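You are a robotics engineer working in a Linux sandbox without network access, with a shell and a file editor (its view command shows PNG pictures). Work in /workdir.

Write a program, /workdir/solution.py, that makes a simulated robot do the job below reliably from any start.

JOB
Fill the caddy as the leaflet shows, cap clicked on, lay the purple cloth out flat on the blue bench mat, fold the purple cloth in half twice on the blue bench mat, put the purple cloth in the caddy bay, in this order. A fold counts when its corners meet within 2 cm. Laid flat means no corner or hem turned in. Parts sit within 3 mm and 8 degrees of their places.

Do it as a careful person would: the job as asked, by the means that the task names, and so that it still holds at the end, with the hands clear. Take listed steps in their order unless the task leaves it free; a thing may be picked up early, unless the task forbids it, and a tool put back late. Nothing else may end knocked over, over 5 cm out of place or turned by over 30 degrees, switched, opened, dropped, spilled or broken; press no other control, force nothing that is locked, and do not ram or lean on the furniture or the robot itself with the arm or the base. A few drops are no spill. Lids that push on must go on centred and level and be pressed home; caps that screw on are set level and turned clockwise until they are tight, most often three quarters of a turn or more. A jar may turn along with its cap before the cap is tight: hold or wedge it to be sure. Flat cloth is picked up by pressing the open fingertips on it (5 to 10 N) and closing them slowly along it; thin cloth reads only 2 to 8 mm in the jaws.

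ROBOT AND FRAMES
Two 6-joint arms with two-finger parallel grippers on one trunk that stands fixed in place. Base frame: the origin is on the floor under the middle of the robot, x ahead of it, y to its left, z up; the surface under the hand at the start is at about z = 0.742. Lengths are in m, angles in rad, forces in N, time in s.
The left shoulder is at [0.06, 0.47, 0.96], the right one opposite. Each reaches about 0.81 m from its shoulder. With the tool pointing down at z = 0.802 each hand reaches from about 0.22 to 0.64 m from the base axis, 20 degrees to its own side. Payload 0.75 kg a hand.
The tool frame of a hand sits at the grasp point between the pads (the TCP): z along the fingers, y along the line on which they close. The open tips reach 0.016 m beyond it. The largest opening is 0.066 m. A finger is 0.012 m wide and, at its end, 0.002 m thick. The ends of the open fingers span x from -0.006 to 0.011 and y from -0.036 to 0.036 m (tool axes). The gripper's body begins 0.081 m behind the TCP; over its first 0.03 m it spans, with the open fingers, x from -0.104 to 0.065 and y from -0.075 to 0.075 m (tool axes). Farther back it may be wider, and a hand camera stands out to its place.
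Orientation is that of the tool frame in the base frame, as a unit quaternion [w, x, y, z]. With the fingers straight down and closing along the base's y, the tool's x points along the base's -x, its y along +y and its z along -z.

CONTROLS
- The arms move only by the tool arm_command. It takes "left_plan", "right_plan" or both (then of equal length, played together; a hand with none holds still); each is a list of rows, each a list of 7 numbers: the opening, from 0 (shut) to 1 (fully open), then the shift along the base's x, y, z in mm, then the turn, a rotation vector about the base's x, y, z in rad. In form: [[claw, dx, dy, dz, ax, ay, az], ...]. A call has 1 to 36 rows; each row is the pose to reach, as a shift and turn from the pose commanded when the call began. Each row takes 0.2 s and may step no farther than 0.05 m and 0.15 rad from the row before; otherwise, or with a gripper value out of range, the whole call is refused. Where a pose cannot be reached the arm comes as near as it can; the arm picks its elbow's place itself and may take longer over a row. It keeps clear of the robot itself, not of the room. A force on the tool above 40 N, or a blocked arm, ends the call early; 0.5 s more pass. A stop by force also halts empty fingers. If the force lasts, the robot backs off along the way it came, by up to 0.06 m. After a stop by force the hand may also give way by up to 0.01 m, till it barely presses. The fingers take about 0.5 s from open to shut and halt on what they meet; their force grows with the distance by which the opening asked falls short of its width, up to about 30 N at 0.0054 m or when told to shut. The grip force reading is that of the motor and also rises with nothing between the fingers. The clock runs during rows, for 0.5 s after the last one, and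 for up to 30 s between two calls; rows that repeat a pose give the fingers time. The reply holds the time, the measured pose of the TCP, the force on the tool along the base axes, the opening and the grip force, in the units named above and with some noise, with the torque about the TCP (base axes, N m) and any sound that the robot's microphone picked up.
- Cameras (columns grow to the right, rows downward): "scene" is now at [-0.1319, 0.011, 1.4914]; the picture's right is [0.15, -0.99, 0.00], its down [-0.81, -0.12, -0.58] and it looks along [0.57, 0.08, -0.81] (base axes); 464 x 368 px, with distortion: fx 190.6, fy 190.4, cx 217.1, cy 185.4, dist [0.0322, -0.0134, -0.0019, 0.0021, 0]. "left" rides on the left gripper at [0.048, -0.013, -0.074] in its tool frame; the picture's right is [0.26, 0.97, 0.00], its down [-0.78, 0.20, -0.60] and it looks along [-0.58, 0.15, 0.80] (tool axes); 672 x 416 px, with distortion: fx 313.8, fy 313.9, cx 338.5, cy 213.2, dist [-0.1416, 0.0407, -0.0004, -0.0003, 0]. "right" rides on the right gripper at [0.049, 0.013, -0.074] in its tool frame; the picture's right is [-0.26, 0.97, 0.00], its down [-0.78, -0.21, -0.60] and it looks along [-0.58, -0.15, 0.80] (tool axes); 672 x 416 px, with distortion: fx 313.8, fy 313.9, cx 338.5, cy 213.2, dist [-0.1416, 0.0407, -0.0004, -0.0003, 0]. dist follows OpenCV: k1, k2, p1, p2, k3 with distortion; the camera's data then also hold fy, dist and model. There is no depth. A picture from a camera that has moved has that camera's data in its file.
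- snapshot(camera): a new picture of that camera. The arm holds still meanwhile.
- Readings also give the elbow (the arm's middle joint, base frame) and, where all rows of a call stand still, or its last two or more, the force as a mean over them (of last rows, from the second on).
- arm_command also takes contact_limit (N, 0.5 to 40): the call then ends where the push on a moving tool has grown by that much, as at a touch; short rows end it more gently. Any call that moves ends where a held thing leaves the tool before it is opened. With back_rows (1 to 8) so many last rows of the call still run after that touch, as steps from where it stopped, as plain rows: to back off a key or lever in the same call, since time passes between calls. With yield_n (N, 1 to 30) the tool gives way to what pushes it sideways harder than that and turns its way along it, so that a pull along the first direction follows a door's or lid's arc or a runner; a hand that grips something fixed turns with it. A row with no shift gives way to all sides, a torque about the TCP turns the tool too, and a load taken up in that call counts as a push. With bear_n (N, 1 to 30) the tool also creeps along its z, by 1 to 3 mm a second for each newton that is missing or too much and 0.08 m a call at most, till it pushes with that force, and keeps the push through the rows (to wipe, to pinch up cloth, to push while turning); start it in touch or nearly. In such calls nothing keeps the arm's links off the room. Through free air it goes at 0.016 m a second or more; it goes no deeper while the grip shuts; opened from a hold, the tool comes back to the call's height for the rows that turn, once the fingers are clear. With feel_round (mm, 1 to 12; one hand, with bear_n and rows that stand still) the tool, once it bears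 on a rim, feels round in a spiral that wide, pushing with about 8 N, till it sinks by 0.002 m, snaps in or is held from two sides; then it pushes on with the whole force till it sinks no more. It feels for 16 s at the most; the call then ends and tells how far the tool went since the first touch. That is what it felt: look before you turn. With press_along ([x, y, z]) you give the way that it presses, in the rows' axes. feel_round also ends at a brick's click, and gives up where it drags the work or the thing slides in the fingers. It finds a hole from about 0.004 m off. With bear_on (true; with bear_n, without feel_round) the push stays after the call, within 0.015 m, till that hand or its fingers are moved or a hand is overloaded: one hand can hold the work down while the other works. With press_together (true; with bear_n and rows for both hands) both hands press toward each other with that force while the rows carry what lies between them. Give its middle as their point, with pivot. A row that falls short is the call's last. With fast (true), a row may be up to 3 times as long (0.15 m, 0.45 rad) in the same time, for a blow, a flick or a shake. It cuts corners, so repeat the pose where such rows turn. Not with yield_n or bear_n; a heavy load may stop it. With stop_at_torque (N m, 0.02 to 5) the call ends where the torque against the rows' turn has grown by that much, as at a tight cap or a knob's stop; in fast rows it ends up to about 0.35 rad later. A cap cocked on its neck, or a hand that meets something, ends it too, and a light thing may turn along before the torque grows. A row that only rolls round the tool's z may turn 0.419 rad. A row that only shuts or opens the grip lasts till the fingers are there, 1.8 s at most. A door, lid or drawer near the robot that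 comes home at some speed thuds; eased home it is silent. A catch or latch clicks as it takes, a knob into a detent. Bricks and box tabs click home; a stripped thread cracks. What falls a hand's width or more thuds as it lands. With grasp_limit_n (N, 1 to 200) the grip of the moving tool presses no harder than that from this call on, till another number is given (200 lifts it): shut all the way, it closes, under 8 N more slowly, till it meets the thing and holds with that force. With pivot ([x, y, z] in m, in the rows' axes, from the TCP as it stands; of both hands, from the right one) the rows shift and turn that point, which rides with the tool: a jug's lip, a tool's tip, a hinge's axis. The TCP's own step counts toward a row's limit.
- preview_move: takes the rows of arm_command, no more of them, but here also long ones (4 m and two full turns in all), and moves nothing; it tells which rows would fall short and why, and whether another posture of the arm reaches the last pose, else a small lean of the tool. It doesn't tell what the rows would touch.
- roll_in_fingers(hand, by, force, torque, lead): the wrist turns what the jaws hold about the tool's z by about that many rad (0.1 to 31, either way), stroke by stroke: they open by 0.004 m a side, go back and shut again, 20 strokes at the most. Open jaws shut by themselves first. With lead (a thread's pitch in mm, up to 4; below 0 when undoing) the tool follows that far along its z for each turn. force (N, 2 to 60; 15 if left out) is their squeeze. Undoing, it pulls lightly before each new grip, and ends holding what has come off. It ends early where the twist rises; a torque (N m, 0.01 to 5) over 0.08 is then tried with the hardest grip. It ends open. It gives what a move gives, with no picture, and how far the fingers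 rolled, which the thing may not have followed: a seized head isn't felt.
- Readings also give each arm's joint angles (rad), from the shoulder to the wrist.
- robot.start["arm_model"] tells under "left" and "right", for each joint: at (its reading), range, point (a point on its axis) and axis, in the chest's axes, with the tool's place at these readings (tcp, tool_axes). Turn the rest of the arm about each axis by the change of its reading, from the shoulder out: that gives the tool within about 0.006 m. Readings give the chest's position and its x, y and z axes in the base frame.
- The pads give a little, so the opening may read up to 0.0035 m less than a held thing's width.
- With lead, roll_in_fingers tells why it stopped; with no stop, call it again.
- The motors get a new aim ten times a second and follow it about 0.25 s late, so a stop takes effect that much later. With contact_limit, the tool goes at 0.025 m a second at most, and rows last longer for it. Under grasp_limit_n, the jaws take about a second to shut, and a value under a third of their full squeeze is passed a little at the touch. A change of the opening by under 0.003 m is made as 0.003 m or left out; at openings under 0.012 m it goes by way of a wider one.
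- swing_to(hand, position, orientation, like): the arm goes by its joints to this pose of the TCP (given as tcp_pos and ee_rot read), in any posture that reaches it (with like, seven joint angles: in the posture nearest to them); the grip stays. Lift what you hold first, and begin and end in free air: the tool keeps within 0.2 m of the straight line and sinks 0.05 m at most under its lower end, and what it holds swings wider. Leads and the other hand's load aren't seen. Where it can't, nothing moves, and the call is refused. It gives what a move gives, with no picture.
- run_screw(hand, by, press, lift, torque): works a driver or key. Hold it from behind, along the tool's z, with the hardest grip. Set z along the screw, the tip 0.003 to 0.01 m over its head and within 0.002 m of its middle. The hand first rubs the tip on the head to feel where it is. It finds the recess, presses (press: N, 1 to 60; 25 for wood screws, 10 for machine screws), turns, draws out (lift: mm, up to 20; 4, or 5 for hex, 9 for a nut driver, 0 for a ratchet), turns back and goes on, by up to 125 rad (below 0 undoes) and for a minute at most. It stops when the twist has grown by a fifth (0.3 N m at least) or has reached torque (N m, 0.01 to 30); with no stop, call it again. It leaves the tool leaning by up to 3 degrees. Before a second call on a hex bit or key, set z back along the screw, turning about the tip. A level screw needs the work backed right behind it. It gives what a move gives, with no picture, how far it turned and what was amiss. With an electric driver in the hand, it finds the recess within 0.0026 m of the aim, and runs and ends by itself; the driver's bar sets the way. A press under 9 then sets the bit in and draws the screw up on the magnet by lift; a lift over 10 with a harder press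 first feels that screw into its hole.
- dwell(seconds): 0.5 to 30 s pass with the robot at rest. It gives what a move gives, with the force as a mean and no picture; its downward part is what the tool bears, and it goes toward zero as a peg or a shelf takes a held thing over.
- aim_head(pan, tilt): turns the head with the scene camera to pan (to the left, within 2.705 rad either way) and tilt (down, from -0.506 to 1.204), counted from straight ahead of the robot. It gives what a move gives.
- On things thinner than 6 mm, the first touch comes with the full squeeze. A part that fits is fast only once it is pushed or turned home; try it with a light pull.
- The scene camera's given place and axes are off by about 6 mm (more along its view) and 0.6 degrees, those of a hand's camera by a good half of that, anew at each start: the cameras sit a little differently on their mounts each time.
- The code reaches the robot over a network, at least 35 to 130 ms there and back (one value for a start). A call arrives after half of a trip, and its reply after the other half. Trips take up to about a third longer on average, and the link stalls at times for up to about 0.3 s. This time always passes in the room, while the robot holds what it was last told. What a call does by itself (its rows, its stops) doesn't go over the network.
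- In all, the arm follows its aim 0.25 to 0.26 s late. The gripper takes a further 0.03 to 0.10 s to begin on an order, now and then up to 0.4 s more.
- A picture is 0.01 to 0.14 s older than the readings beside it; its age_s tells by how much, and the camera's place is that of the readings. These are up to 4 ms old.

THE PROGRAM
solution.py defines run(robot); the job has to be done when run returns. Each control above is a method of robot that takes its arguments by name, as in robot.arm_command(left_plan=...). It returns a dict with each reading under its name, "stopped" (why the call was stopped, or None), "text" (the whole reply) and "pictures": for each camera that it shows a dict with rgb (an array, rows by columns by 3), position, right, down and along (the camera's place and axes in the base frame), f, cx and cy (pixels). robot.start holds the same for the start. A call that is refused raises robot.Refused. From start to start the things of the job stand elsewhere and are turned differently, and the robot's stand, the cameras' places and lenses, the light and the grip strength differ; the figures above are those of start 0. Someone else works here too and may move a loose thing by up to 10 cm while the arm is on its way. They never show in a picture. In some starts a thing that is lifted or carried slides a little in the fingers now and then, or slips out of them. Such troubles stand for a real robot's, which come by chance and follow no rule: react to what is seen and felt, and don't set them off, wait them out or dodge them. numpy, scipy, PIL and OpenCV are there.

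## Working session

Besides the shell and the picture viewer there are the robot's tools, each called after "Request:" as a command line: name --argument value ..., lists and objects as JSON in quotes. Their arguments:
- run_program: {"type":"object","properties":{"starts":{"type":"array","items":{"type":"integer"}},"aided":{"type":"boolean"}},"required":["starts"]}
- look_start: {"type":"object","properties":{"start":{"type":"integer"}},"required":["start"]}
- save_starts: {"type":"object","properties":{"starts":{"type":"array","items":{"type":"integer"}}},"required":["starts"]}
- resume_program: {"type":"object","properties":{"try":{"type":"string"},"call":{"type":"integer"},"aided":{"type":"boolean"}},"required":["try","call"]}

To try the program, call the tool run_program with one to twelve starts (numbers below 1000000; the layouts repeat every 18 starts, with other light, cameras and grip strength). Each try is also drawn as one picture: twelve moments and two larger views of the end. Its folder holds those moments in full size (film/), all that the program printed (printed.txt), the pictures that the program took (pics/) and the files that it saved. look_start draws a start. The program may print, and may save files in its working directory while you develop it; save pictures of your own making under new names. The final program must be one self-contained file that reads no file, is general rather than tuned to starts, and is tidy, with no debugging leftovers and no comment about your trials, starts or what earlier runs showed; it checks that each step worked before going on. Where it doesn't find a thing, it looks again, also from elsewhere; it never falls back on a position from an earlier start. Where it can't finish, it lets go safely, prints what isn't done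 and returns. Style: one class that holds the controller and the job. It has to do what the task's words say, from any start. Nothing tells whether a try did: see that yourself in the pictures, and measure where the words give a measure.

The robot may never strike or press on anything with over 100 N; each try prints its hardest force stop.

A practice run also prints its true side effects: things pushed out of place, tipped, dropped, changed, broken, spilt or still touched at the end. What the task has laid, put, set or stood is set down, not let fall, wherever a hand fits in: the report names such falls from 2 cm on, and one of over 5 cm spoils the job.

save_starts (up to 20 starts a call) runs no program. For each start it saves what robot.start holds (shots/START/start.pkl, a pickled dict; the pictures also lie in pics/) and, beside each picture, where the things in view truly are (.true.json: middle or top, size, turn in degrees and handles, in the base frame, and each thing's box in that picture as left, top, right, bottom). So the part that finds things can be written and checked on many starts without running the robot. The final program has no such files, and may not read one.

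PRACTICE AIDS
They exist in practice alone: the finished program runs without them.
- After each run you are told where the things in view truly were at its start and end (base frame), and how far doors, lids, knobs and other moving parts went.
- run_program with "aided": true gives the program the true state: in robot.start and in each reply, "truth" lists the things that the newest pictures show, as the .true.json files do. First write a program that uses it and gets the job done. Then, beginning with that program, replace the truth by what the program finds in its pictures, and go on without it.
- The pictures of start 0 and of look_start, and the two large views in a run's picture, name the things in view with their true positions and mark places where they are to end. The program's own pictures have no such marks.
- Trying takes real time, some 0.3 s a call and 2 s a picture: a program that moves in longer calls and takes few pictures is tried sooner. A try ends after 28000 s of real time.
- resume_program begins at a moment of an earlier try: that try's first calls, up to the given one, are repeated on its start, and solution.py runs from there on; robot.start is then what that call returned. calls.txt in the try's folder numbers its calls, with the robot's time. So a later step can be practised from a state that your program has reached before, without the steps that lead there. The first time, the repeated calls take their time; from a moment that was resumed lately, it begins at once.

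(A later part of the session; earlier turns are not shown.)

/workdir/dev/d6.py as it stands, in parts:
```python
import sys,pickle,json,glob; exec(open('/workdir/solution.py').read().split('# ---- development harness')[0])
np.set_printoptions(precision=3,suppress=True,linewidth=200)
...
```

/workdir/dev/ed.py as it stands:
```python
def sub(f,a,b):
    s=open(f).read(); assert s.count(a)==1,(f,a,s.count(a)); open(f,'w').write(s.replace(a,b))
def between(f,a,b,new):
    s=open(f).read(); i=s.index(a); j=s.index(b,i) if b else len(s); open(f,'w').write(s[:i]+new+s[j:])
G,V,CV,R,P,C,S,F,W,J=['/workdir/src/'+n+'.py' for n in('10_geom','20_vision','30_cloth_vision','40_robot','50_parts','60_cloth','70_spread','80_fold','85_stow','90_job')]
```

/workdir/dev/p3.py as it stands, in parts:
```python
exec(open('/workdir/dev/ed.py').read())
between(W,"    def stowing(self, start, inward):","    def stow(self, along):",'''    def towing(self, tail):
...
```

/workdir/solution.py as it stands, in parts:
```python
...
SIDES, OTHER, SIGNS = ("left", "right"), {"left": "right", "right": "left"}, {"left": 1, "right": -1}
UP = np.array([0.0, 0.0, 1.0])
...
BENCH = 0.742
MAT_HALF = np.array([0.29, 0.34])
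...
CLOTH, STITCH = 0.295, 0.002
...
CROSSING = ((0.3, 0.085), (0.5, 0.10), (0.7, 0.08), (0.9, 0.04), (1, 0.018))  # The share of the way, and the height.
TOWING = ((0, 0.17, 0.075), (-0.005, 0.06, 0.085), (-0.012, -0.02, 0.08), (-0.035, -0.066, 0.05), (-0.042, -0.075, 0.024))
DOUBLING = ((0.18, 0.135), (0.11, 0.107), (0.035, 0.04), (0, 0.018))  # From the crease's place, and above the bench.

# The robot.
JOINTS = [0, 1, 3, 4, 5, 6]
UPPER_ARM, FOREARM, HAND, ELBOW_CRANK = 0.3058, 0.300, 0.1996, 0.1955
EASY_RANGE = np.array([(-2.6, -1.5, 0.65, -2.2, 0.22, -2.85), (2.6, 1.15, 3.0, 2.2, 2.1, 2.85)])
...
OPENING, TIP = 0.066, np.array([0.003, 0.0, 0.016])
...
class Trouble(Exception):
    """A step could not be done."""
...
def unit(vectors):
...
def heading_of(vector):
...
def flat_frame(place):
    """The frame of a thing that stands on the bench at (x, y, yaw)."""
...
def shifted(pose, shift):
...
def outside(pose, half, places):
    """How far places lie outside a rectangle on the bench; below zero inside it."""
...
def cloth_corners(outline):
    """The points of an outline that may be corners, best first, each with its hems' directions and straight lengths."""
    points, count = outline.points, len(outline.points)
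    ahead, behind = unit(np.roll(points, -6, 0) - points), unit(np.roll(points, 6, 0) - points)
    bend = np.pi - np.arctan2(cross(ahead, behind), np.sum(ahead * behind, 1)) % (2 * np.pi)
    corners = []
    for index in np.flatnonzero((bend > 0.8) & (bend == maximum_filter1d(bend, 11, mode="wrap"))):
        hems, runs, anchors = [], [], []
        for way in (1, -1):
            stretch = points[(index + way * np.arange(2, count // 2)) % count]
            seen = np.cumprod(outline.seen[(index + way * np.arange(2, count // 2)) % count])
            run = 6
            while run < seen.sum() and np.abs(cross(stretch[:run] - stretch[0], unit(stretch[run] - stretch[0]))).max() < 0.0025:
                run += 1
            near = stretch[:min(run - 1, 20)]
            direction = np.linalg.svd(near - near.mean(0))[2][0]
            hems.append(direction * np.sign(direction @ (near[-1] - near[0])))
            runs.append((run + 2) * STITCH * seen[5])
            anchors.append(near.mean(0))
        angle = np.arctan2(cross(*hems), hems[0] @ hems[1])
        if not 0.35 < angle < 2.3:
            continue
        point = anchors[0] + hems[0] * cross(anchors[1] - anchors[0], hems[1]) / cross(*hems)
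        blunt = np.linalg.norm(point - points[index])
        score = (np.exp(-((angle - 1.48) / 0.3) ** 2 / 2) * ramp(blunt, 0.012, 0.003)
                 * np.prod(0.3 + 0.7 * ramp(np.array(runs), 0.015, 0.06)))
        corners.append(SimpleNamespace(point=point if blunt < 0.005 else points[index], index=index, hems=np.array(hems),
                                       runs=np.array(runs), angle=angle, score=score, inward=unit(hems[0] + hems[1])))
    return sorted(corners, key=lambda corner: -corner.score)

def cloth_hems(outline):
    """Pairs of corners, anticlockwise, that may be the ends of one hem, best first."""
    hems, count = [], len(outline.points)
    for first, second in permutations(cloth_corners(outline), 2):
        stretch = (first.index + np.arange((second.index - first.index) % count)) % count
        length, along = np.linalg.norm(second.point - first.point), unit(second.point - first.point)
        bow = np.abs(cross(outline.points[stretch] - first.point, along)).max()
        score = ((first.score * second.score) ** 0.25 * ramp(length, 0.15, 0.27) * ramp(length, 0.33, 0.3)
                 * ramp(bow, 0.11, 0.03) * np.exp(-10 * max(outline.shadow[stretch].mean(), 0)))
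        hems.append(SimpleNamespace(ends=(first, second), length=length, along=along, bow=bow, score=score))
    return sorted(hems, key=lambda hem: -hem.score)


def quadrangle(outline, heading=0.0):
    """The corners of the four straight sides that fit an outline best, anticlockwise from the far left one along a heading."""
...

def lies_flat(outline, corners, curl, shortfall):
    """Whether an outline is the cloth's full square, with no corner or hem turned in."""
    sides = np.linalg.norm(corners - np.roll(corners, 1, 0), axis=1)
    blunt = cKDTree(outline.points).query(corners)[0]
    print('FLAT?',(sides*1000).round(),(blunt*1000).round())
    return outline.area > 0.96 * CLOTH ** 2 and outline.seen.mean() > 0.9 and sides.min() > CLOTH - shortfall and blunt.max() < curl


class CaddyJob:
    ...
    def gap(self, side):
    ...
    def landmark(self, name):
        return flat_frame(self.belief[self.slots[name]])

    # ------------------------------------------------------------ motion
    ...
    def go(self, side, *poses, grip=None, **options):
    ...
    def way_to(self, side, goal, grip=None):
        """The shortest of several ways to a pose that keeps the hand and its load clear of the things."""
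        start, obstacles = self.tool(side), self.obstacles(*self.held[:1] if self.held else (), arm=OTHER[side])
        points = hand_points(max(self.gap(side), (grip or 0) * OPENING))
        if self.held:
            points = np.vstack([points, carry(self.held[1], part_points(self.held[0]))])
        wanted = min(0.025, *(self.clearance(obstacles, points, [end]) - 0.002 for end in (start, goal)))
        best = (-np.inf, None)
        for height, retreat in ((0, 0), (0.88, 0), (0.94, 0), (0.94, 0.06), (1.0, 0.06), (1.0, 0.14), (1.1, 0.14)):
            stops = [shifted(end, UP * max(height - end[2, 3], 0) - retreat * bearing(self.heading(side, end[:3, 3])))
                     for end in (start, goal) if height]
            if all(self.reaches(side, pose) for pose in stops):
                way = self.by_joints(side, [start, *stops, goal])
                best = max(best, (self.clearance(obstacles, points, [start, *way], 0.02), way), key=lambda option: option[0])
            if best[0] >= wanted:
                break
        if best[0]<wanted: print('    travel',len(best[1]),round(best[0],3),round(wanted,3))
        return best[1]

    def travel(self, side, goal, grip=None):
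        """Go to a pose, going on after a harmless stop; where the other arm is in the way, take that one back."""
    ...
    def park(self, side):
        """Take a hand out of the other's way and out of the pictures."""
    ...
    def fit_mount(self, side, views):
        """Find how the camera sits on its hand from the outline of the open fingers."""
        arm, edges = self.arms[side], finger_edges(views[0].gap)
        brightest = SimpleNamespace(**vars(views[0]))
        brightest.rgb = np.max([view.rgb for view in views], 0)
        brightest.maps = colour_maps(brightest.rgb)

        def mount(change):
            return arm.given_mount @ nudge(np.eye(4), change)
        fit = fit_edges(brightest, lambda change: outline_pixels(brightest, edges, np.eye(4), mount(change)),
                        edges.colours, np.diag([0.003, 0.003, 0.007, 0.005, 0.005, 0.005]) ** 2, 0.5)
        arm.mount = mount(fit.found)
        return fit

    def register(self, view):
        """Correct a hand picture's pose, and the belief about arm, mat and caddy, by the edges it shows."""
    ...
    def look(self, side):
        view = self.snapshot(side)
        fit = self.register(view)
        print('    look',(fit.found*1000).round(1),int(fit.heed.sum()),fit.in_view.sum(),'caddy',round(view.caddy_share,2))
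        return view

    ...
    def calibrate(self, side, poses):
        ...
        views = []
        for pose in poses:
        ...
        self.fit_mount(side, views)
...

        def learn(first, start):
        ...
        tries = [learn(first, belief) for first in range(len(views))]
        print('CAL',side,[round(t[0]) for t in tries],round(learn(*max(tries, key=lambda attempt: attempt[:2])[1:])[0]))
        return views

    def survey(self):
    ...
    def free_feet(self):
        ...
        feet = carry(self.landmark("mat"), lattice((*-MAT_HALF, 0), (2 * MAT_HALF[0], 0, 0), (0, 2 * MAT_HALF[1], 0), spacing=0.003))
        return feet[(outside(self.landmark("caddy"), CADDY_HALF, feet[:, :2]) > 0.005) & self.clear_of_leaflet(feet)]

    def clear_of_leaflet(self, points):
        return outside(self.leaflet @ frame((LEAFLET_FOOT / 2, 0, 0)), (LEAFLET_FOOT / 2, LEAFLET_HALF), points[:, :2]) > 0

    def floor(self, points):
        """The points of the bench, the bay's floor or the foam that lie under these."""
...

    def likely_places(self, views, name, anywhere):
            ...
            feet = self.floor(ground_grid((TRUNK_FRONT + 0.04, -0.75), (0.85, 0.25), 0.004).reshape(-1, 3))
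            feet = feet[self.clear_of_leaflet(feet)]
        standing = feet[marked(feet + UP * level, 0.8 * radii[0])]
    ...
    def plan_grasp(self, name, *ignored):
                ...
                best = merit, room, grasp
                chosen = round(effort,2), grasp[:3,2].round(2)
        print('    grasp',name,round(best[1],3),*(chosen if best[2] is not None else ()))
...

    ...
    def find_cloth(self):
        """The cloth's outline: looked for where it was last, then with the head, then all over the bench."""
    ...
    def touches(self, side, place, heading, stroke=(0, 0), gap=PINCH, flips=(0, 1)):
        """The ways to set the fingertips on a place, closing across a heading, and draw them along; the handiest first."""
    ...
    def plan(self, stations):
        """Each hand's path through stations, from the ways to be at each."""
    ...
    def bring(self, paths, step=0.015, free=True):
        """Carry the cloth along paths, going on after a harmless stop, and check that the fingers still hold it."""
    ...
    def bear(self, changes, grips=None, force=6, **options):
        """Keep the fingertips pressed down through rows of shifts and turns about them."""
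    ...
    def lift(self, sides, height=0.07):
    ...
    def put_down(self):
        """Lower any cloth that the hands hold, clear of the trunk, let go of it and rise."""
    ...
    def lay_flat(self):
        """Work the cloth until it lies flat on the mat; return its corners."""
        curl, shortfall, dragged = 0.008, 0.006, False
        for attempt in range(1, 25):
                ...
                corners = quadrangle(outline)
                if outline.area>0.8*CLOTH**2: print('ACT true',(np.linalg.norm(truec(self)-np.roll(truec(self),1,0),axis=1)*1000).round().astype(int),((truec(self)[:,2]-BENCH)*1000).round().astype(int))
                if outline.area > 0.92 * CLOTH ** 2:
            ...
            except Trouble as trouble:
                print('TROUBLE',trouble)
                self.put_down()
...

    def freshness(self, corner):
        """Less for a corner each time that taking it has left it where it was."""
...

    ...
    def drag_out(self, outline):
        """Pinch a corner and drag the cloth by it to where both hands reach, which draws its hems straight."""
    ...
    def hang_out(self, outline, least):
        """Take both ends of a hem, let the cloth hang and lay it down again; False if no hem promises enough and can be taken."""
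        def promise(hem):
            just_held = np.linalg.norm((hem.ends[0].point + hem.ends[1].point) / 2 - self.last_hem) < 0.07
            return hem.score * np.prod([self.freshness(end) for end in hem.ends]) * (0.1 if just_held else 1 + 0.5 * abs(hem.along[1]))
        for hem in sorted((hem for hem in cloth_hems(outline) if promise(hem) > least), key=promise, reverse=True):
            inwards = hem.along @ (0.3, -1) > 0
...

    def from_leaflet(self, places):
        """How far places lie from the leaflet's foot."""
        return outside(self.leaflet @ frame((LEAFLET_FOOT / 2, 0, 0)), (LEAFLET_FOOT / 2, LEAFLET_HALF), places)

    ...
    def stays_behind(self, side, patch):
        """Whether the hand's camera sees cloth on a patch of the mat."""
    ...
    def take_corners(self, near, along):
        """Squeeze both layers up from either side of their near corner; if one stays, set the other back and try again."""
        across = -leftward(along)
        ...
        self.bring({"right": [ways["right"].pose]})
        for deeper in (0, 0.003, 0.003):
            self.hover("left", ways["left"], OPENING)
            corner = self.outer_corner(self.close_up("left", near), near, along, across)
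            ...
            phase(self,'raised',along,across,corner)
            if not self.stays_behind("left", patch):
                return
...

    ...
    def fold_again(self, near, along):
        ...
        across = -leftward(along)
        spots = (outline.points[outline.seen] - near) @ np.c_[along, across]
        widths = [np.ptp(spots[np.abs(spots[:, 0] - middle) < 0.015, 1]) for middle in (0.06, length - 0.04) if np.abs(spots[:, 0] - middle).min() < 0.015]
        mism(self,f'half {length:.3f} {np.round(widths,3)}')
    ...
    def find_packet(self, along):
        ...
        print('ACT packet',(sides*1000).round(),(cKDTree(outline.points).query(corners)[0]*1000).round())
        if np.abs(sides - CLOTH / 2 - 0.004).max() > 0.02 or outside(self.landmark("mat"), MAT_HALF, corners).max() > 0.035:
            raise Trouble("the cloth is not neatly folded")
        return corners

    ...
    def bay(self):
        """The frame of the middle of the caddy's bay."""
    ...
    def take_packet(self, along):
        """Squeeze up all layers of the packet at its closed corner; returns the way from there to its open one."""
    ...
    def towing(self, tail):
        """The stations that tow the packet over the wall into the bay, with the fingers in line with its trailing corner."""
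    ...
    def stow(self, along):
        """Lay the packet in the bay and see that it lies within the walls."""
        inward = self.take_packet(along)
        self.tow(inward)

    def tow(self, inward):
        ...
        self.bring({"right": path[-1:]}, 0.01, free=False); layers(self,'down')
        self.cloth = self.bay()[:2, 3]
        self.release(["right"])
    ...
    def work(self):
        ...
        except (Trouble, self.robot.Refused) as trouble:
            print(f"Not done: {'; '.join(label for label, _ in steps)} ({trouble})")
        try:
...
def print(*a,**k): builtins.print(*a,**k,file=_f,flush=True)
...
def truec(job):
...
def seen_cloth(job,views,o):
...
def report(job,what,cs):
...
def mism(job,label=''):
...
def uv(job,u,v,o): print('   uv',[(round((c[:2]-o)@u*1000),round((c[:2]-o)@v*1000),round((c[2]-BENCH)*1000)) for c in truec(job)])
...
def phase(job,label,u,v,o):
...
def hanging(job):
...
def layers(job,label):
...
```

```bash
cd /workdir; cat src/20_vision.py; cat dev/rec.py dev/cl.py dev/e1.py dev/dry.py
```

```text
# ---------------------------------------------------------------- pictures

def project(view, points, pose=None):
    """The pixels of points; those beside or behind the camera land far outside the picture."""
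    pose = view.pose if pose is None else pose
    local = (np.asarray(points, float) - pose[:3, 3]) @ pose[:3, :3]
    flat = local[..., :2] / np.maximum(local[..., 2:], 1e-4)
    flat = flat * np.minimum(1.0, 2.2 / np.maximum(np.linalg.norm(flat, axis=-1, keepdims=True), 1e-9))
    x, y = flat[..., 0], flat[..., 1]
    k1, k2, p1, p2, k3 = view.distortion
    r2 = x * x + y * y
    radial = 1 + r2 * (k1 + r2 * (k2 + r2 * k3))
    bent = np.stack([x * radial + 2 * p1 * x * y + p2 * (r2 + 2 * x * x),
                     y * radial + 2 * p2 * x * y + p1 * (r2 + 2 * y * y)], -1)
    return bent * view.focal + view.centre


def sample(image, pixels):
    """An image's values between its pixels, zero outside."""
    flat = pixels.reshape(-1, 2).astype(np.float32)
    grid = np.pad(flat, ((0, 256 - len(flat) % 256), (0, 0))).reshape(-1, 256, 2)
    values = cv2.remap(image, grid, None, cv2.INTER_LINEAR, borderValue=0).reshape((-1,) + image.shape[2:])
    return values[:len(flat)].reshape(pixels.shape[:-1] + image.shape[2:])


def ramp(values, low, high):
    return np.clip((values - low) / (high - low), 0, 1)


def colour_maps(rgb):
    """How much each pixel looks like each of the job's colours, from 0 to 1."""
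    red, green, blue = np.moveaxis(np.log(rgb + 8), -1, 0)
    value = rgb.max(-1)
    cool, leafy = blue - red, green - (red + blue) / 2
    on_mat = (cool > 0.48) & (np.abs(leafy + 0.025) < 0.095) & (value > 45)
    if on_mat.mean() > 0.01:
        value = value * 118 / np.median(value[on_mat])
    grey = ramp(np.abs(cool), 0.42, 0.28) * ramp(np.abs(leafy), 0.16, 0.09)
    return {
        "mat": ramp(cool, 0.33, 0.48) * ramp(leafy, -0.20, -0.12) * ramp(leafy, 0.14, 0.07) * ramp(value, 30, 45),
        "purple": ramp(leafy, -0.10, -0.18) * ramp(blue - green, 0.15, 0.3) * ramp(red - green, -0.12, -0.02),
        "azure": ramp(cool, 0.6, 0.85) * ramp(leafy, 0.05, 0.13),
        "green": ramp(leafy, 0.2, 0.35) * ramp(green - blue, 0.1, 0.25),
        "orange": ramp(-cool, 0.55, 0.85) * ramp(green - blue, 0.15, 0.35),
        "light": grey * ramp(value, 65, 95),
        "dark": grey * ramp(value, 105, 80),
        "any": np.ones_like(value),
    }


def segment(start, end, spacing, trim=0.0):
    """Points along an edge, and its direction at each."""
    start, end = np.array(start, float), np.array(end, float)
    length = np.linalg.norm(end - start)
    shares = np.linspace(trim / length, 1 - trim / length, max(int(length / spacing), 2))
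    return start + shares[:, None] * (end - start), np.tile(unit(end - start), (len(shares), 1))


def join_edges(pieces):
    """One outline from (points, directions, colour) pieces; the colour lies on the left of each direction."""
    return SimpleNamespace(points=np.vstack([piece[0] for piece in pieces]),
                           directions=np.vstack([piece[1] for piece in pieces]),
                           colours=np.concatenate([[piece[2]] * len(piece[0]) for piece in pieces]))


def mat_edges():
    return join_edges([(*segment((*start, 0), (*end, 0), 0.015, 0.02), "mat")
                       for start, end, _ in rectangle_sides(-MAT_HALF, MAT_HALF)])


def caddy_edges(eye):
    """The caddy's outline and that of its foam block, as seen from a point in its frame."""
    pieces = []
    for start, end, outward in rectangle_sides(-CADDY_HALF, CADDY_HALF):
        height = 0.0 if (eye[:2] - start) @ outward > 0 else RIM_HEIGHT
        pieces.append((*segment((*end, height), (*start, height), 0.007, 0.012), "mat"))
    for start, end, outward in rectangle_sides((FOAM_NEAR, -FOAM_SIDE), (FOAM_FAR, FOAM_SIDE)):
        wall = DIVIDER_HEIGHT if outward[0] < 0 else RIM_HEIGHT
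        height = wall if (eye[:2] - start) @ outward > 0 else FOAM_HEIGHT
        pieces.append((*segment((*start, height), (*end, height), 0.006, 0.007), "dark"))
    for x, y, radius in SOCKETS.values():
        radial = bearing(np.arange(16) * np.pi / 8)
        pieces.append((radial * radius + (x, y, FOAM_HEIGHT), np.cross(radial, UP), "dark"))
    return join_edges(pieces)


def leaflet_edges():
    left, right = np.array([0, LEAFLET_HALF, 0.002]), np.array([0, -LEAFLET_HALF, 0.002])
    corners = [right, right + LEAFLET_TOP, left + LEAFLET_TOP, left]
    return join_edges([(*segment(right, left, 0.012, 0.01), "mat")]
                      + [(*segment(*corners[index:index + 2], 0.015, 0.01), "light") for index in range(3)])


def part_edges(name, eye):
    """The rings and flanks of a part that show from a point in its frame."""
    radii, heights, colours = profile_of(name)
    ring = bearing(np.arange(24) * np.pi / 12)
    pieces = [(ring * radius + UP * height, np.cross(UP, ring), colour)
              for radius, height, colour in zip(radii, heights, colours)]
    for index in np.flatnonzero(np.diff(heights) > 0.004):
        ends = slice(index, index + 2)
        taper = (radii[index + 1] - radii[index]) / (heights[index + 1] - heights[index])
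        touch = (radii[index] + taper * (eye[2] - heights[index])) / np.hypot(*eye[:2])
        for side in (1, -1) if abs(touch) < 1 else ():
            flank = radii[ends, None] * bearing(np.arctan2(eye[1], eye[0]) + side * np.arccos(touch))
            points, directions = segment(*flank + heights[ends, None] * UP, 0.003, 0.0015)
            pieces.append((points, directions * side, colours[index]))
    edges = join_edges(pieces)
    rays = edges.points[:, None] + unit(eye - edges.points)[:, None] * np.arange(0.001, 0.1, 0.001)[:, None]
    girth = np.interp(rays[..., 2], heights, radii, left=0, right=0)
    shown = np.all(np.linalg.norm(rays[..., :2], axis=-1) > girth - 0.0002, 1)
    return SimpleNamespace(**{key: values[shown] for key, values in vars(edges).items()})


def finger_edges(gap):
    """The fingers' outline in the tool's frame."""
    corners, pieces = FINGER_EDGE + (0, gap / 2, 0), []
    for side in (1, -1):
        for index, spacing in enumerate((0.002, 0.0025, 0.0025)):
            points, directions = segment(*corners[index:index + 2] * (1, side, 1), spacing, 0.002)
            pieces.append((points, directions * side, "dark"))
    return join_edges(pieces)


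def finger_mask(view, mount, gap, margin):
    """1 where a hand camera sees past its own fingers."""
    hidden = np.zeros(view.rgb.shape[:2], np.uint8)
    for side in (1, -1):
        corners = (FINGER_BULK + (0, gap / 2, 0)) * (1, side, 1)
        shares = np.linspace(0, 1, 9)[:, None, None, None]
        points = (corners[:, None] * shares + corners[None] * (1 - shares)).reshape(-1, 3)
        cv2.fillConvexPoly(hidden, cv2.convexHull(project(view, points, mount).astype(np.int32)), 1)
    return 1 - cv2.dilate(hidden, np.ones((2 * margin + 1,) * 2, np.uint8)).astype(np.float32)


def edge_profiles(view, pixels, normals, colours, reach):
    """How strongly the picture shows each edge at offsets along its normal, which points to its colour."""
    offsets = np.arange(-reach - 2.5, reach + 2.51, 0.5)
    lines = pixels[:, None] + normals[:, None] * offsets[:, None]
    rgb, clear = sample(view.rgb, lines), sample(view.clear, lines)
    step = np.linalg.norm(rgb[:, 6:-4] - rgb[:, 4:-6], axis=-1)
    gate = np.zeros(lines.shape[:2], np.float32)
    for colour in set(colours):
        gate[colours == colour] = sample(view.maps[colour], lines[colours == colour])
    gate[colours == "mat", 10:] *= sample(view.maps["light"], lines)[colours == "mat", :-10]
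    return offsets[5:-5], step, gate[:, 10:] * (np.minimum(clear[:, 10:], clear[:, :-10]) > 0.99)


def fit_edges(view, place, colours, spread, noise=1.0):
    """Fit parameters of a known spread so that an outline lies on the picture's edges.

    place(parameters) gives the pixels of the outline's points and of points just ahead of them.
    """
    weights, random = np.linalg.inv(spread), np.random.default_rng(0)
    scale, found = np.linalg.cholesky(spread), np.zeros(len(spread))

    def linearised():
        pixels, ahead = place(found)
        along = unit(ahead - pixels)
        normals = np.c_[along[:, 1], -along[:, 0]]
        return pixels, normals, np.einsum("ni,nij->nj", normals, slopes(lambda x: place(x)[0], found)[1])

    pixels, normals, gains = linearised()
    in_view = sample(view.clear, pixels) > 0.5
    doubt = np.percentile(np.linalg.norm(gains @ scale, axis=1)[in_view], 80) if in_view.any() else 0.0
    share = 1.0
    while doubt * share > 1.5:
        offsets, step, gate = edge_profiles(view, pixels, normals, colours, np.ceil(3.5 * doubt * share))
        blur = max(doubt * share * 0.3, 1.5)
        votes = np.tanh(gaussian_filter1d(np.tanh(step / 25) ** 2 * gate, blur, axis=1) * blur)
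        tries = random.standard_normal((3000, len(found))) @ scale.T * share * random.uniform(0, 1.4, (3000, 1))
        index = np.clip(np.rint((tries @ gains.T - offsets[0]) * 2).astype(int), 0, len(offsets) - 1)
        cost = np.einsum("ni,ij,nj->n", found + tries, weights, found + tries)
        found = found + tries[np.argmax(votes[np.arange(len(pixels)), index].sum(1) - 0.15 * cost)]
        pixels, normals, gains = linearised()
        share *= 0.4
    for reach in (4, 3, 2):
        offsets, step, gate = edge_profiles(view, pixels, normals, colours, reach)
        rows = np.arange(len(pixels))
        peak = np.clip(np.argmax(step * gate * np.exp(-(offsets / reach) ** 2 / 2), 1), 1, len(offsets) - 2)
        before, top, after = step[rows, peak - 1], step[rows, peak], step[rows, peak + 1]
        misses = offsets[peak] + np.clip((before - after) / np.minimum(before - 2 * top + after, -1e-6), -2, 2) / 4
        trust = ramp(top, 5, 14) * (gate[rows, peak] > 0.4) * (top >= 0.9 * np.maximum(before, after))
        change = np.zeros(len(found))
        for _ in range(6):
            heed = trust / (1 + ((misses - gains @ change) / (0.3 * reach)) ** 2) ** 2
            information = weights + gains.T @ (gains * heed[:, None]) / noise ** 2
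            change = np.linalg.solve(information, gains.T @ (heed * misses) / noise ** 2 - weights @ found)
        found = found + change
        pixels, normals, gains = linearised()
    return SimpleNamespace(found=found, spread=np.linalg.inv(information), heed=heed, pixels=pixels,
                           in_view=sample(view.clear, pixels) > 0.5)


def outline_pixels(view, edges, pose, camera=None):
    return (project(view, carry(pose, edges.points), camera),
            project(view, carry(pose, edges.points + 1e-4 * edges.directions), camera))


def ground_grid(low, high, cell, height=BENCH):
    """Points on a level plane; rows go along x, columns along y."""
    x, y = np.meshgrid(np.arange(low[0], high[0], cell), np.arange(low[1], high[1], cell), indexing="ij")
    return np.stack([x, y, np.full_like(x, height)], -1)


def best_placements(view, patches, yaws, height, count):
    """The places on the bench, well apart, where a pattern of (low, high, {colour: weight}) rectangles fits best."""
    cell = 0.005
    grid = ground_grid((0.1, -0.9), (1.0, 0.7), cell, height)
    pixels = project(view, grid)
    radius = int(max(np.linalg.norm(corner) for patch in patches for corner in patch[:2]) / cell) + 1
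    offsets = ground_grid((-radius * cell,) * 2, ((radius + 0.5) * cell,) * 2, cell, 0.0)
    scores = np.zeros((len(yaws), *grid.shape[:2]))
    for score, yaw in zip(scores, yaws):
        local = (offsets @ turn(UP * yaw))[..., :2]
        for colour in {colour for patch in patches for colour in patch[2]}:
            kernel = sum(weights.get(colour, 0) * np.all((local >= low) & (local <= high), -1)
                         for low, high, weights in patches)
            score += cv2.filter2D(sample(view.maps[colour] * view.clear, pixels), -1,
                                  kernel.astype(np.float32), borderType=cv2.BORDER_CONSTANT)
    for _ in range(count):
        index, row, column = np.unravel_index(scores.argmax(), scores.shape)
        scores[:, np.linalg.norm(grid - grid[row, column], axis=-1) < 0.15] = -np.inf
        yield np.r_[grid[row, column, :2], yaws[index]]


def hide(view, points, margin=2):
    """A copy of a view that does not see through the hull of these points."""
    hidden = np.zeros(view.clear.shape, np.uint8)
    cv2.fillConvexPoly(hidden, cv2.convexHull(project(view, points).astype(np.int32)), 1)
    hidden = cv2.dilate(hidden, np.ones((2 * margin + 1,) * 2, np.uint8))
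    return SimpleNamespace(**{**vars(view), "clear": view.clear * (1 - hidden)})


def part_likeness(views, name, feet, axes):
    """How much the pictures look like a part with its foot and axis at each of these places, up to 1."""
    radii, heights, colours = profile_of(name)
    levels = np.linspace(0.004, heights[-1] - 0.004, max(int(heights[-1] / 0.012), 3))
    total, seen = 0.0, 0.0
    for view in views:
        across = unit(np.cross(axes, view.pose[:3, 3] - feet))
        front = np.cross(across, axes)
        top, gap = feet + heights[-1] * axes, 0.005
        probes = [(colours[0], feet + radii[0] * front + [[gap * axes], [-gap * axes]]),
                  (colours[-1], top + [[-gap * axes], [(gap * axes - radii[-1] * front)]])]
        for level in levels:
            radius, centre = np.interp(level, heights, radii), feet + level * axes
            for side in (across, -across):
                probes.append((colours[np.searchsorted(heights, level) - 1],
                               centre + [[radius * (0.6 * side + 0.8 * front)], [(radius + gap) * side]]))
        for colour, points in probes:
            pixels = project(view, points[:, 0])
            (inside, outside), clear = sample(view.maps[colour], pixels), sample(view.clear, pixels).min(0)
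            if colour == "light":
                outside = outside * ramp(np.abs(np.diff(np.log(sample(view.rgb[..., 1], pixels) + 8), axis=0))[0], 0.16, 0.05)
            total, seen = total + clear * inside * (1 - 0.7 * outside), seen + clear
    return total / (seen + 0.3 * len(probes))


def fit_part(view, name, poses, spread):
    """The best fit of a part's outline from several poses, the likeliest first; the spread is along and about its own axes."""
    fits = []
    for pose in poses:
        edges = part_edges(name, carry(np.linalg.inv(pose), view.pose[:3, 3]))
        fit = fit_edges(view, lambda change: outline_pixels(view, edges, pose @ nudge(np.eye(4), np.r_[change, 0])),
                        edges.colours, np.diag(spread) ** 2)
        fit.pose, fit.support = pose @ nudge(np.eye(4), np.r_[fit.found, 0]), fit.heed.sum() / max(fit.in_view.sum(), 40)
        fits.append(fit)
    return max(fits, key=lambda fit: fit.heed.sum() * (1.25 if fit is fits[0] else 1))


def shows_hollow(view, pose):
    """Whether the upper end of a standing cap is its open one, darker within than at its rim."""
    radii, heights, _ = profile_of("cap")
    top, around = max(carry(pose, heights[:, None] * UP), key=lambda end: end[2]), bearing(np.arange(24) * np.pi / 12)
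    within, rim = (np.median(sample(view.rgb[..., 1], project(view, top + radius * around))) for radius in (0.006, radii[0] - 0.001))
    print('    hollow',round(within/rim,2))
    return within < 0.88 * rim

# ---- development harness
import pickle, time, builtins
np.set_printoptions(precision=4,suppress=True,linewidth=200)
_f=open('log.txt','w')
def print(*a,**k): builtins.print(*a,**k,file=_f,flush=True)
def dumps_state(job):
    d={k:v for k,v in vars(job).items() if k not in('robot','reading','views')}
    d['arms']={h:SimpleNamespace(**{k:v for k,v in vars(a).items() if k!='first_picture'}) for h,a in job.arms.items()}
    return pickle.dumps(d)
T0,WALL=time.time(),2000
class Rec:
    def __init__(s,robot):
        s.robot=robot; s.start=robot.start; s.Refused=robot.Refused; s.log=[]; s.truth={}; s.job=None; s.keep('start',{},robot.start)
    def keep(s,name,kw,r):
        for t in r.get('truth') or []: s.truth[t['name']]=t
        r=dict(r)
        if 'pictures' in r: r['pictures']={c:dict(p,rgb=cv2.imencode('.png',np.ascontiguousarray(p['rgb'][...,::-1]))[1].tobytes()) for c,p in r['pictures'].items()}
        if s.job is not None: r['state']=dumps_state(s.job)
        s.log.append((name,kw,r))
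    def __getattr__(s,name):
        def f(**kw):
            t=time.time(); r=getattr(s.robot,name)(**kw); r['wall']=time.time()-t
            s.keep(name,kw,r)
            if time.time()-T0>WALL: raise RuntimeError('wall time over')
            if 'clock' in r:
                keys=('clock','left_','right_','chest','head pan')
                extra=' | '.join(l for l in r['text'].split('\n') if not l.startswith(keys) and 'joints allow' not in l)
                hs=[h for h in SIDES if h+'_plan' in kw]
                print(f"  #{len(s.log)-1} t={r['clock']} {name}",*[f"{h[0]} n={len(kw[h+'_plan'])} p={r[h+'_tcp_pos']} F={r[h+'_contact_force']} gap={r[h+'_finger_gap']} gf={r[h+'_finger_force']}" for h in hs],{k:v for k,v in kw.items() if not k.endswith('_plan')} or '',f"w={r['wall']:.1f}",extra[:300])
            else: print(f"  #{len(s.log)-1} {name} {kw if name=='snapshot' else ''}")
            return r
        return f
    def save(s): pickle.dump(s.log,open('log.pkl','wb'))
def run(robot):
    r=Rec(robot)
    try: main(r)
    except Exception:
        import traceback; traceback.print_exc(file=_f); builtins.print(traceback.format_exc().strip().split("\n")[-1][-100:])
    finally: r.save()
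_B=[[0.642,-0.187],[0.648,-0.327],[0.667,-0.368],[0.497,-0.221],[0.631,-0.42],[0.647,-0.424],[0.472,-0.297],[0.524,-0.116],[0.514,-0.4],[0.522,-0.335],[0.729,-0.419],[0.661,-0.244],[0.5,-0.089],[0.531,-0.405],[0.588,-0.456],[0.437,-0.096],[0.549,-0.109],[0.605,-0.136]]
def layout(r): return int(np.argmin(np.linalg.norm(np.array(_B)-r.truth['screen cleaner bottle']['centre'][:2],axis=1)))
def corners(r):
    c=r.truth['purple cloth']; C=np.array(c['own_corners']); print('CLOTH',C.round(3).tolist(),'sides',np.linalg.norm(C-np.roll(C,-1,0),axis=1).round(3),{k:v for k,v in c.items() if k not in('name','centre','corners','own_corners','box')}); return C
def resumed(r,run,start,call):
    """job with the state saved at a snapshot of an earlier try; call counts in that try's own log"""
    log=pickle.load(open(f'/workdir/runs/{run:03d}_start{start}/log.pkl','rb'))
    job=CaddyJob.__new__(CaddyJob); job.__dict__.update(pickle.loads(log[call][2]['state'])); job.robot=r; r.job=job
    job.__dict__.setdefault('gains',{c:np.ones(3) for c in ('scene',*SIDES)})
    job.reading=next((x[2] for x in log[call::-1] if 'left_tcp_pos' in x[2]))
    first=pickle.load(open(f'/workdir/shots/{start%18}/start.pkl','rb'))
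    for h,a in job.arms.items(): a.first_picture=a.first_picture if hasattr(a,'first_picture') else first['pictures'][h]
    for x in log[:call+1]:
        for t in x[2].get('truth') or []: r.truth[t['name']]=t
    return job
def truec(job):
    return np.array(job.robot.truth['purple cloth']['own_corners'])
def seen_cloth(job,views,o):
    r=job.robot; t=r.truth.get('purple cloth',{})
    print('VIEWS',','.join(map(str,[k for k,x in enumerate(r.log) if x[0]=='snapshot'][-len(views):])),'area',o and round(o.area/CLOTH**2,2),'true',t.get('lies_open'),'seen',o and round(o.seen.mean(),2))
def report(job,what,cs):
    if 'purple cloth' not in job.robot.truth: return print('ACT',what)
    C=truec(job)[:,:2]; print('ACT',what,[(int(np.argmin(np.linalg.norm(C-c.point,axis=1))),round(np.linalg.norm(C-c.point,axis=1).min()*1000)) for c in cs])
def mism(job,label=''):
    if 'purple cloth' not in job.robot.truth: return
    C=truec(job); D=sorted(round(float(np.linalg.norm(C[i]-C[j])*1000)) for i in range(4) for j in range(i)); print('MISMATCH',label,D,'z',((C[:,2]-BENCH)*1000).round().astype(int).tolist())
def uv(job,u,v,o): print('   uv',[(round((c[:2]-o)@u*1000),round((c[:2]-o)@v*1000),round((c[2]-BENCH)*1000)) for c in truec(job)])
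def rel(job,side,cs,u):
    C=truec(job); t=job.tips(side); return [[round(1000*v) for v in ((C[c,:2]-t[:2])@u,(C[c,:2]-t[:2])@leftward(u),C[c,2]-t[2])] for c in cs]
def scoop2(self,side,touch,inward,final,force=7,tilt=0.06,keep=0.0):
    inward=np.r_[inward,0]; tilt=tilt*np.sign(cross(bearing(touch.heading),inward))
    self.press({side:hold_pose(above(touch.place,0.003),touch.heading,touch.flip,touch.lean,tilt)},force)
    pin=lambda: self.tips(side)@inward+self.gap(side)/2
    anchor,lead=pin(),0.010; tr=[]
    for _ in range(9):
        gap=self.gap(side); last=gap<0.0195
        gaps=gap-np.array([0,1,1,1])*(0.007 if not last else gap-final)
        shifts=lead+(gap-gaps[-1])*np.array([0,0.4,0.5,0.5])*(1-keep*last)
        done=self.bear({side:np.outer(shifts,np.r_[inward,0,0,0])},{side:gaps/OPENING},force)
        slip=anchor-pin(); lead=slip*(1.2 if slip>0 else 0.7)+0.010*(not done); tr.append(round(-slip*1000))
        if done and last: break
    return tr
NAMES={'bottle':'screen cleaner bottle','tube':'swab tube','brush':'dust brush','cap':'spray cap'}
def tparts(r,label=''):
    c=r.truth['cleaning caddy']; P=flat_frame((*c['centre'][:2],np.radians(c['yaw']+90))); out=[]
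    for n,k in NAMES.items():
        if k not in r.truth: continue
        t=r.truth[k]; l=carry(np.linalg.inv(P),t['centre']); s=SOCKETS['bottle' if n=='cap' else n]
        out.append(f"{n} {((l-(s[0],s[1],0))*1000).round().astype(int).tolist()} t{t['tilt']}")
    print('TRUE',label,'caddy',c['centre'][:2],c['yaw'],'bel',(r.job.belief[33:36]*1000).round(),*out)
def which(r,cands):
    def last(run,s,k): return next(x[2] for x in pickle.load(open(f'/workdir/runs/{run:03d}_start{s}/log.pkl','rb'))[k::-1] if 'right_tcp_pos' in x[2])
    c=min(cands,key=lambda c: sum(abs(np.array(r.start[h+'_tcp_pos'])-last(*c[:3])[h+'_tcp_pos']).sum() for h in SIDES))
    job=resumed(r,*c[:3]); job.take_reading(r.start)
    for k,v in dict(mistaken=[],head_error=np.zeros(3),last_hem=np.zeros(2)).items(): job.__dict__.setdefault(k,v)
    return job
def hand_uv(job,label,yaw):
    t=job.tips('right'); u=bearing(yaw)[:2]; print('ACT',label,[(round((c[:2]-t[:2])@u*1000),round((c[:2]-t[:2])@leftward(u)*1000),round((c[2]-BENCH)*1000)) for c in truec(job)])
def phase(job,label,u,v,o):
    job.robot.snapshot(camera='left'); t=job.tips('left'); f=lambda c:(round((c[:2]-o)@u*1000),round((c[:2]-o)@v*1000),round((c[2]-BENCH)*1000))
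    print('PHASE',label,f(t),*[f(c) for c in truec(job)])
def hanging(job):
    job.robot.snapshot(camera='scene'); t=(job.tips('left')+job.tips('right'))/2; C=truec(job); C=C[np.argsort(C[:,2])[:2]]
    print('ACT hanging',[(round((c[0]-t[0])*1000),round((c[1]-t[1])*1000),round((c[2]-BENCH)*1000)) for c in C])
def layers(job,label):
    job.robot.snapshot(camera='right'); C=truec(job); t=job.tips('right'); u=unit(-job.tool('right')[:2,0])
    print('LAYERS',label,round(np.degrees(heading_of(u))),round((t[2]-BENCH)*1000),[(round((c[:2]-t[:2])@u*1000),round((c[:2]-t[:2])@leftward(u)*1000),round((c[2]-BENCH)*1000)) for c in C],job.gap('right'))
def main(r):
    job=CaddyJob(r); r.job=job
    fit=job.fit_in
    def f(n): print('PART',n); fit(n); tparts(r,n)
    CaddyJob.fit_in=lambda s,n: f(n)
    job.work(); tparts(r,'end'); mism(job,'end')
import sys,os,glob; os.makedirs('/tmp/dry',exist_ok=True); os.chdir('/tmp/dry')
exec(''.join(open(f).read() for f in sorted(glob.glob('/workdir/src/*.py'))+['/workdir/dev/rec.py','/workdir/dev/cl.py']))
print=builtins.print
def dry(run,start,call):
    r=SimpleNamespace(truth={}); job=resumed(r,run,start,call); job.take_reading(job.reading); return job,r
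```

```bash
cd /workdir; cp -r src old/src20; cat > /tmp/e.py <<'EOF'
exec(open('/workdir/dev/ed.py').read())
# towing
sub(G,"TOWING = ((0, 0.17, 0.075), (-0.005, 0.06, 0.085), (-0.012, -0.02, 0.08), (-0.035, -0.066, 0.05), (-0.042, -0.075, 0.024))\n","")
sub(G,"# From the crease's place, and above the bench.\n","""# From the crease's place, and above the bench.
TOWING = ((0.008, 0.17, 0.075), (0.003, 0.06, 0.085), (-0.004, -0.02, 0.08), (-0.027, -0.066, 0.05),
          (-0.034, -0.075, 0.024))  # The fingertips' way, in the frame of the bay.
PATIENCE = 1050  # The time after which the cloth is not spread out anew (s).
""")
between(W,"        inward = self.take_packet(along)\n","        self.cloth = self.bay()","""        path = self.plan(self.towing(self.take_packet(along)))["right"]
        self.bring({"right": path[:-1]}, 0.012)
        layers(self,'over')
        self.bring({"right": path[-1:]}, 0.01, free=False)
""")
# flatten
sub(S,"""            return hem.score * np.prod([self.freshness(end) for end in hem.ends]) * (0.1 if just_held else 1 + 0.5 * abs(hem.along[1]))
""","""            squaring = 0.5 * abs(hem.along[1]) if outline.area > 0.65 * CLOTH ** 2 else 0.2
            return hem.score * np.prod([self.freshness(end) for end in hem.ends]) * (0.1 if just_held else 1 + squaring)
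""")
between(S,"        curl, shortfall, dragged =","    def freshness","""        curl, shortfall, dragged, stroked = 0.008, 0.006, False, []
        for attempt in range(1, 25):
            try:
                outline = self.find_cloth()
                corners = quadrangle(outline)
                if outline.area>0.8*CLOTH**2: print('ACT true',(np.linalg.norm(truec(self)-np.roll(truec(self),1,0),axis=1)*1000).round().astype(int),((truec(self)[:,2]-BENCH)*1000).round().astype(int))
                curls = bluntness(outline, corners)
                print('FLAT?',(side_lengths(corners)*1000).round(),(curls*1000).round())
                spread = fills_square(outline, corners, shortfall) and outside(self.landmark("mat"), MAT_HALF, corners).max() < 0.006
                if spread and curls.max() < curl:
                    return corners
                if self.reading["clock"] > PATIENCE:
                    break
                if outline.area > 0.92 * CLOTH ** 2:
                    curl, shortfall = min(curl + 0.001, 0.014), min(shortfall + 0.0015, 0.012)
                if spread and curls.max() < 0.02 and curls.argmax() not in stroked:
                    stroked.append(curls.argmax())
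                    self.stroke_corner(corners[stroked[-1]], unit(outline.centre - corners[stroked[-1]]))
                    continue
                least = 0.02 if outline.area > 0.65 * CLOTH ** 2 else 0.12 if dragged else 0.25
                stuck = attempt % 5 == 0 and outline.area < 0.6 * CLOTH ** 2
                dragged, stroked = stuck or not self.hang_out(outline, least), []
                if dragged:
                    self.drag_out(outline)
            except Trouble as trouble:
                print(f"Trying again: {trouble}")
                self.put_down()
        raise Trouble("the cloth does not lie flat on the mat")

    def stroke_corner(self, corner, inward):
        \"\"\"Stroke a corner that stands up outwards and press it down, if a hand gets there.\"\"\"
        ways = [(touch, side) for side, swing in product(SIDES, (0, np.pi / 2))
                for touch in self.touches(side, corner + 0.01 * inward, heading_of(inward) + swing, 0.035 * inward)[:1]]
        for touch, side in sorted(ways, key=lambda way: way[0].cost)[:1]:
            self.park(OTHER[side])
            self.travel(side, shifted(touch.pose, (*(0.035 * inward), 0.045)), grip=0.012 / OPENING)
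            self.go(side, shifted(touch.pose, (*(0.035 * inward), 0.005)), shifted(touch.pose, UP * 0.003), step=0.008, free=False)
            self.bear({side: np.zeros((4, 6))}, force=3)
            self.lift([side])

""")
between(CV,"def lies_flat",None,'''def side_lengths(corners):
    return np.linalg.norm(corners - np.roll(corners, 1, 0), axis=1)


def bluntness(outline, corners):
    """How far an outline stays from each of the corners of its straight sides."""
    return cKDTree(outline.points).query(corners)[0]


def fills_square(outline, corners, shortfall):
    """Whether an outline is the cloth's full square, with no hem turned in."""
    return outline.area > 0.96 * CLOTH ** 2 and outline.seen.mean() > 0.9 and side_lengths(corners).min() > CLOTH - shortfall
''')
sub(CV,"key=lambda corner: -corner.score)\n\ndef","key=lambda corner: -corner.score)\n\n\ndef")
sub(CV,"SimpleNamespace(ends=(first, second), length=length, along=along, bow=bow, score=score)","SimpleNamespace(ends=(first, second), along=along, score=score)")
sub(CV,"""index=index, hems=np.array(hems),
                                       runs=np.array(runs), angle=angle, score=score, inward=""","""index=index, hems=np.array(hems),
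                                       score=score, inward=""")
sub(CV,"each with its hems' directions and straight lengths.","each with its hems' directions.")
# folding
sub(F,"        for deeper in (0, 0.003, 0.003):\n","        for deeper, thickest in ((0, 0.0055), (0.003, 0.0055), (0.003, 0.016)):\n")
sub(F,'            if not self.stays_behind("left", patch):','            if self.gap("left") < thickest and not self.stays_behind("left", patch):')
sub(F,"if one stays, set the other back and try again.","if one stays or they bunch, try again.")
sub(F,"        sides = np.linalg.norm(corners - np.roll(corners, 1, 0), axis=1)\n        mism","        sides = side_lengths(corners)\n        mism")
sub(F,"""        if np.abs(sides - CLOTH / 2 - 0.004).max() > 0.02 or outside(self.landmark("mat"), MAT_HALF, corners).max() > 0.035:
""","""        square = CLOTH / 2 - 0.0155 < sides.min() and sides.max() < CLOTH / 2 + 0.017 and bluntness(outline, corners).max() < 0.011
        if not square or outside(self.landmark("mat"), MAT_HALF, corners).max() > 0.035:
""")
sub(J,"print('TROUBLE',trouble)",'print(f"Trying again: {trouble}")')
# tidying
sub(R,"""        print('CAL',side,[round(t[0]) for t in tries],round(learn(*max(tries, key=lambda attempt: attempt[:2])[1:])[0]))
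""","""        learn(*max(tries, key=lambda attempt: attempt[:2])[1:])
        print('CAL',side,[round(t[0]) for t in tries])
""")
sub(R,"        arm.mount = mount(fit.found)\n        return fit\n","        arm.mount = mount(fit.found)\n")
between(P,"    def clear_of_leaflet","    def floor","")
sub(P,"& self.clear_of_leaflet(feet)]","& (self.from_leaflet(feet[:, :2]) > 0)]")
sub(P,"feet = feet[self.clear_of_leaflet(feet)]","feet = feet[self.from_leaflet(feet[:, :2]) > 0]")
s=open(S).read(); i=s.index("\n    def from_leaflet"); fl=s[i:]; open(S,'w').write(s[:i])
sub(R,"        return flat_frame(self.belief[self.slots[name]])\n","        return flat_frame(self.belief[self.slots[name]])\n"+fl)
EOF
python3 /tmp/e.py
cat > dev/clean.py <<'EOF'
import glob,re,ast,builtins
s=''.join(open(f).read() for f in sorted(glob.glob('/workdir/src/*.py')))
s=s.replace("        fit = self.register(view)\n        print(","        self.register(view)\n        print(")
out=[]
for l in s.split('\n'):
    t=l.strip()
    if t.startswith('print(') and not ('Not done' in t or 'Trying again' in t): continue
    if t.startswith(('report(','mism(','seen_cloth(','phase(','layers(','hanging(','chosen =','if outline.area>0.8','if best[0]<wanted','spots = (outline','widths = [','uv(')): continue
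    out.append(l)
s='\n'.join(out)
open('/workdir/solution.py','w').write(s)
tree=ast.parse(s)
stored={n.id for n in ast.walk(tree) if isinstance(n,ast.Name) and not isinstance(n.ctx,ast.Load)}|{n.name for n in ast.walk(tree) if isinstance(n,(ast.FunctionDef,ast.ClassDef,ast.ExceptHandler))}|{n.arg for n in ast.walk(tree) if isinstance(n,ast.arg)}|{(n.asname or n.name) for n in ast.walk(tree) if isinstance(n,ast.alias)}
loaded={n.id for n in ast.walk(tree) if isinstance(n,ast.Name) and isinstance(n.ctx,ast.Load)}
attrs={n.attr for n in ast.walk(tree) if isinstance(n,ast.Attribute)}
print('undefined',loaded-stored-set(dir(builtins))); print('unused',stored-loaded-attrs)
cls=[n for n in tree.body if isinstance(n,ast.ClassDef) and n.name=='CaddyJob'][0]
meth={n.name for n in cls.body if isinstance(n,ast.FunctionDef)}
selfs=[n for n in ast.walk(cls) if isinstance(n,ast.Attribute) and isinstance(n.value,ast.Name) and n.value.id=='self']
print('self undefined',{n.attr for n in selfs if isinstance(n.ctx,ast.Load)}-meth-{n.attr for n in selfs if isinstance(n.ctx,ast.Store)})
top={n.name for n in tree.body if isinstance(n,(ast.FunctionDef,ast.ClassDef))}|{m.id for n in tree.body if isinstance(n,ast.Assign) for m in ast.walk(n) if isinstance(m,ast.Name) and isinstance(m.ctx,ast.Store)}|{(m.asname or m.name) for m in ast.walk(tree) if isinstance(m,ast.alias)}
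for f in [n for n in tree.body+cls.body if isinstance(n,ast.FunctionDef)]:
    st={n.id for n in ast.walk(f) if isinstance(n,ast.Name) and isinstance(n.ctx,ast.Store)}|{n.arg for n in ast.walk(f) if isinstance(n,ast.arg)}|{n.name for n in ast.walk(f) if n is not f and isinstance(n,(ast.FunctionDef,ast.ExceptHandler)) and n.name}
    ld={n.id for n in ast.walk(f) if isinstance(n,ast.Name) and isinstance(n.ctx,ast.Load)}
    if st-ld-{'_','self'}: print('unused local',f.name,st-ld-{'_','self'})
    if ld-st-top-set(dir(builtins)): print('UNDEFINED local',f.name,ld-st-top-set(dir(builtins)))
print(len(out),'lines; longest',max(map(len,out)))
EOF
python3 dev/clean.py; grep -n "print(" solution.py; grep -n "\.length\|\.bow\|\.runs\|\.angle\b" solution.py
```

```text
undefined set()
unused {None, '_', '__init__'}
self undefined set()
unused local best_placements {'score'}
2043 lines; longest 147
1668:                print(f"Trying again: {trouble}")
2012:                print(f"Trying again: {trouble}")
2034:            print(f"Not done: {'; '.join(label for label, _ in steps)} ({trouble})")
2038:            print(f"Not done: taking the hands clear ({trouble})")
```

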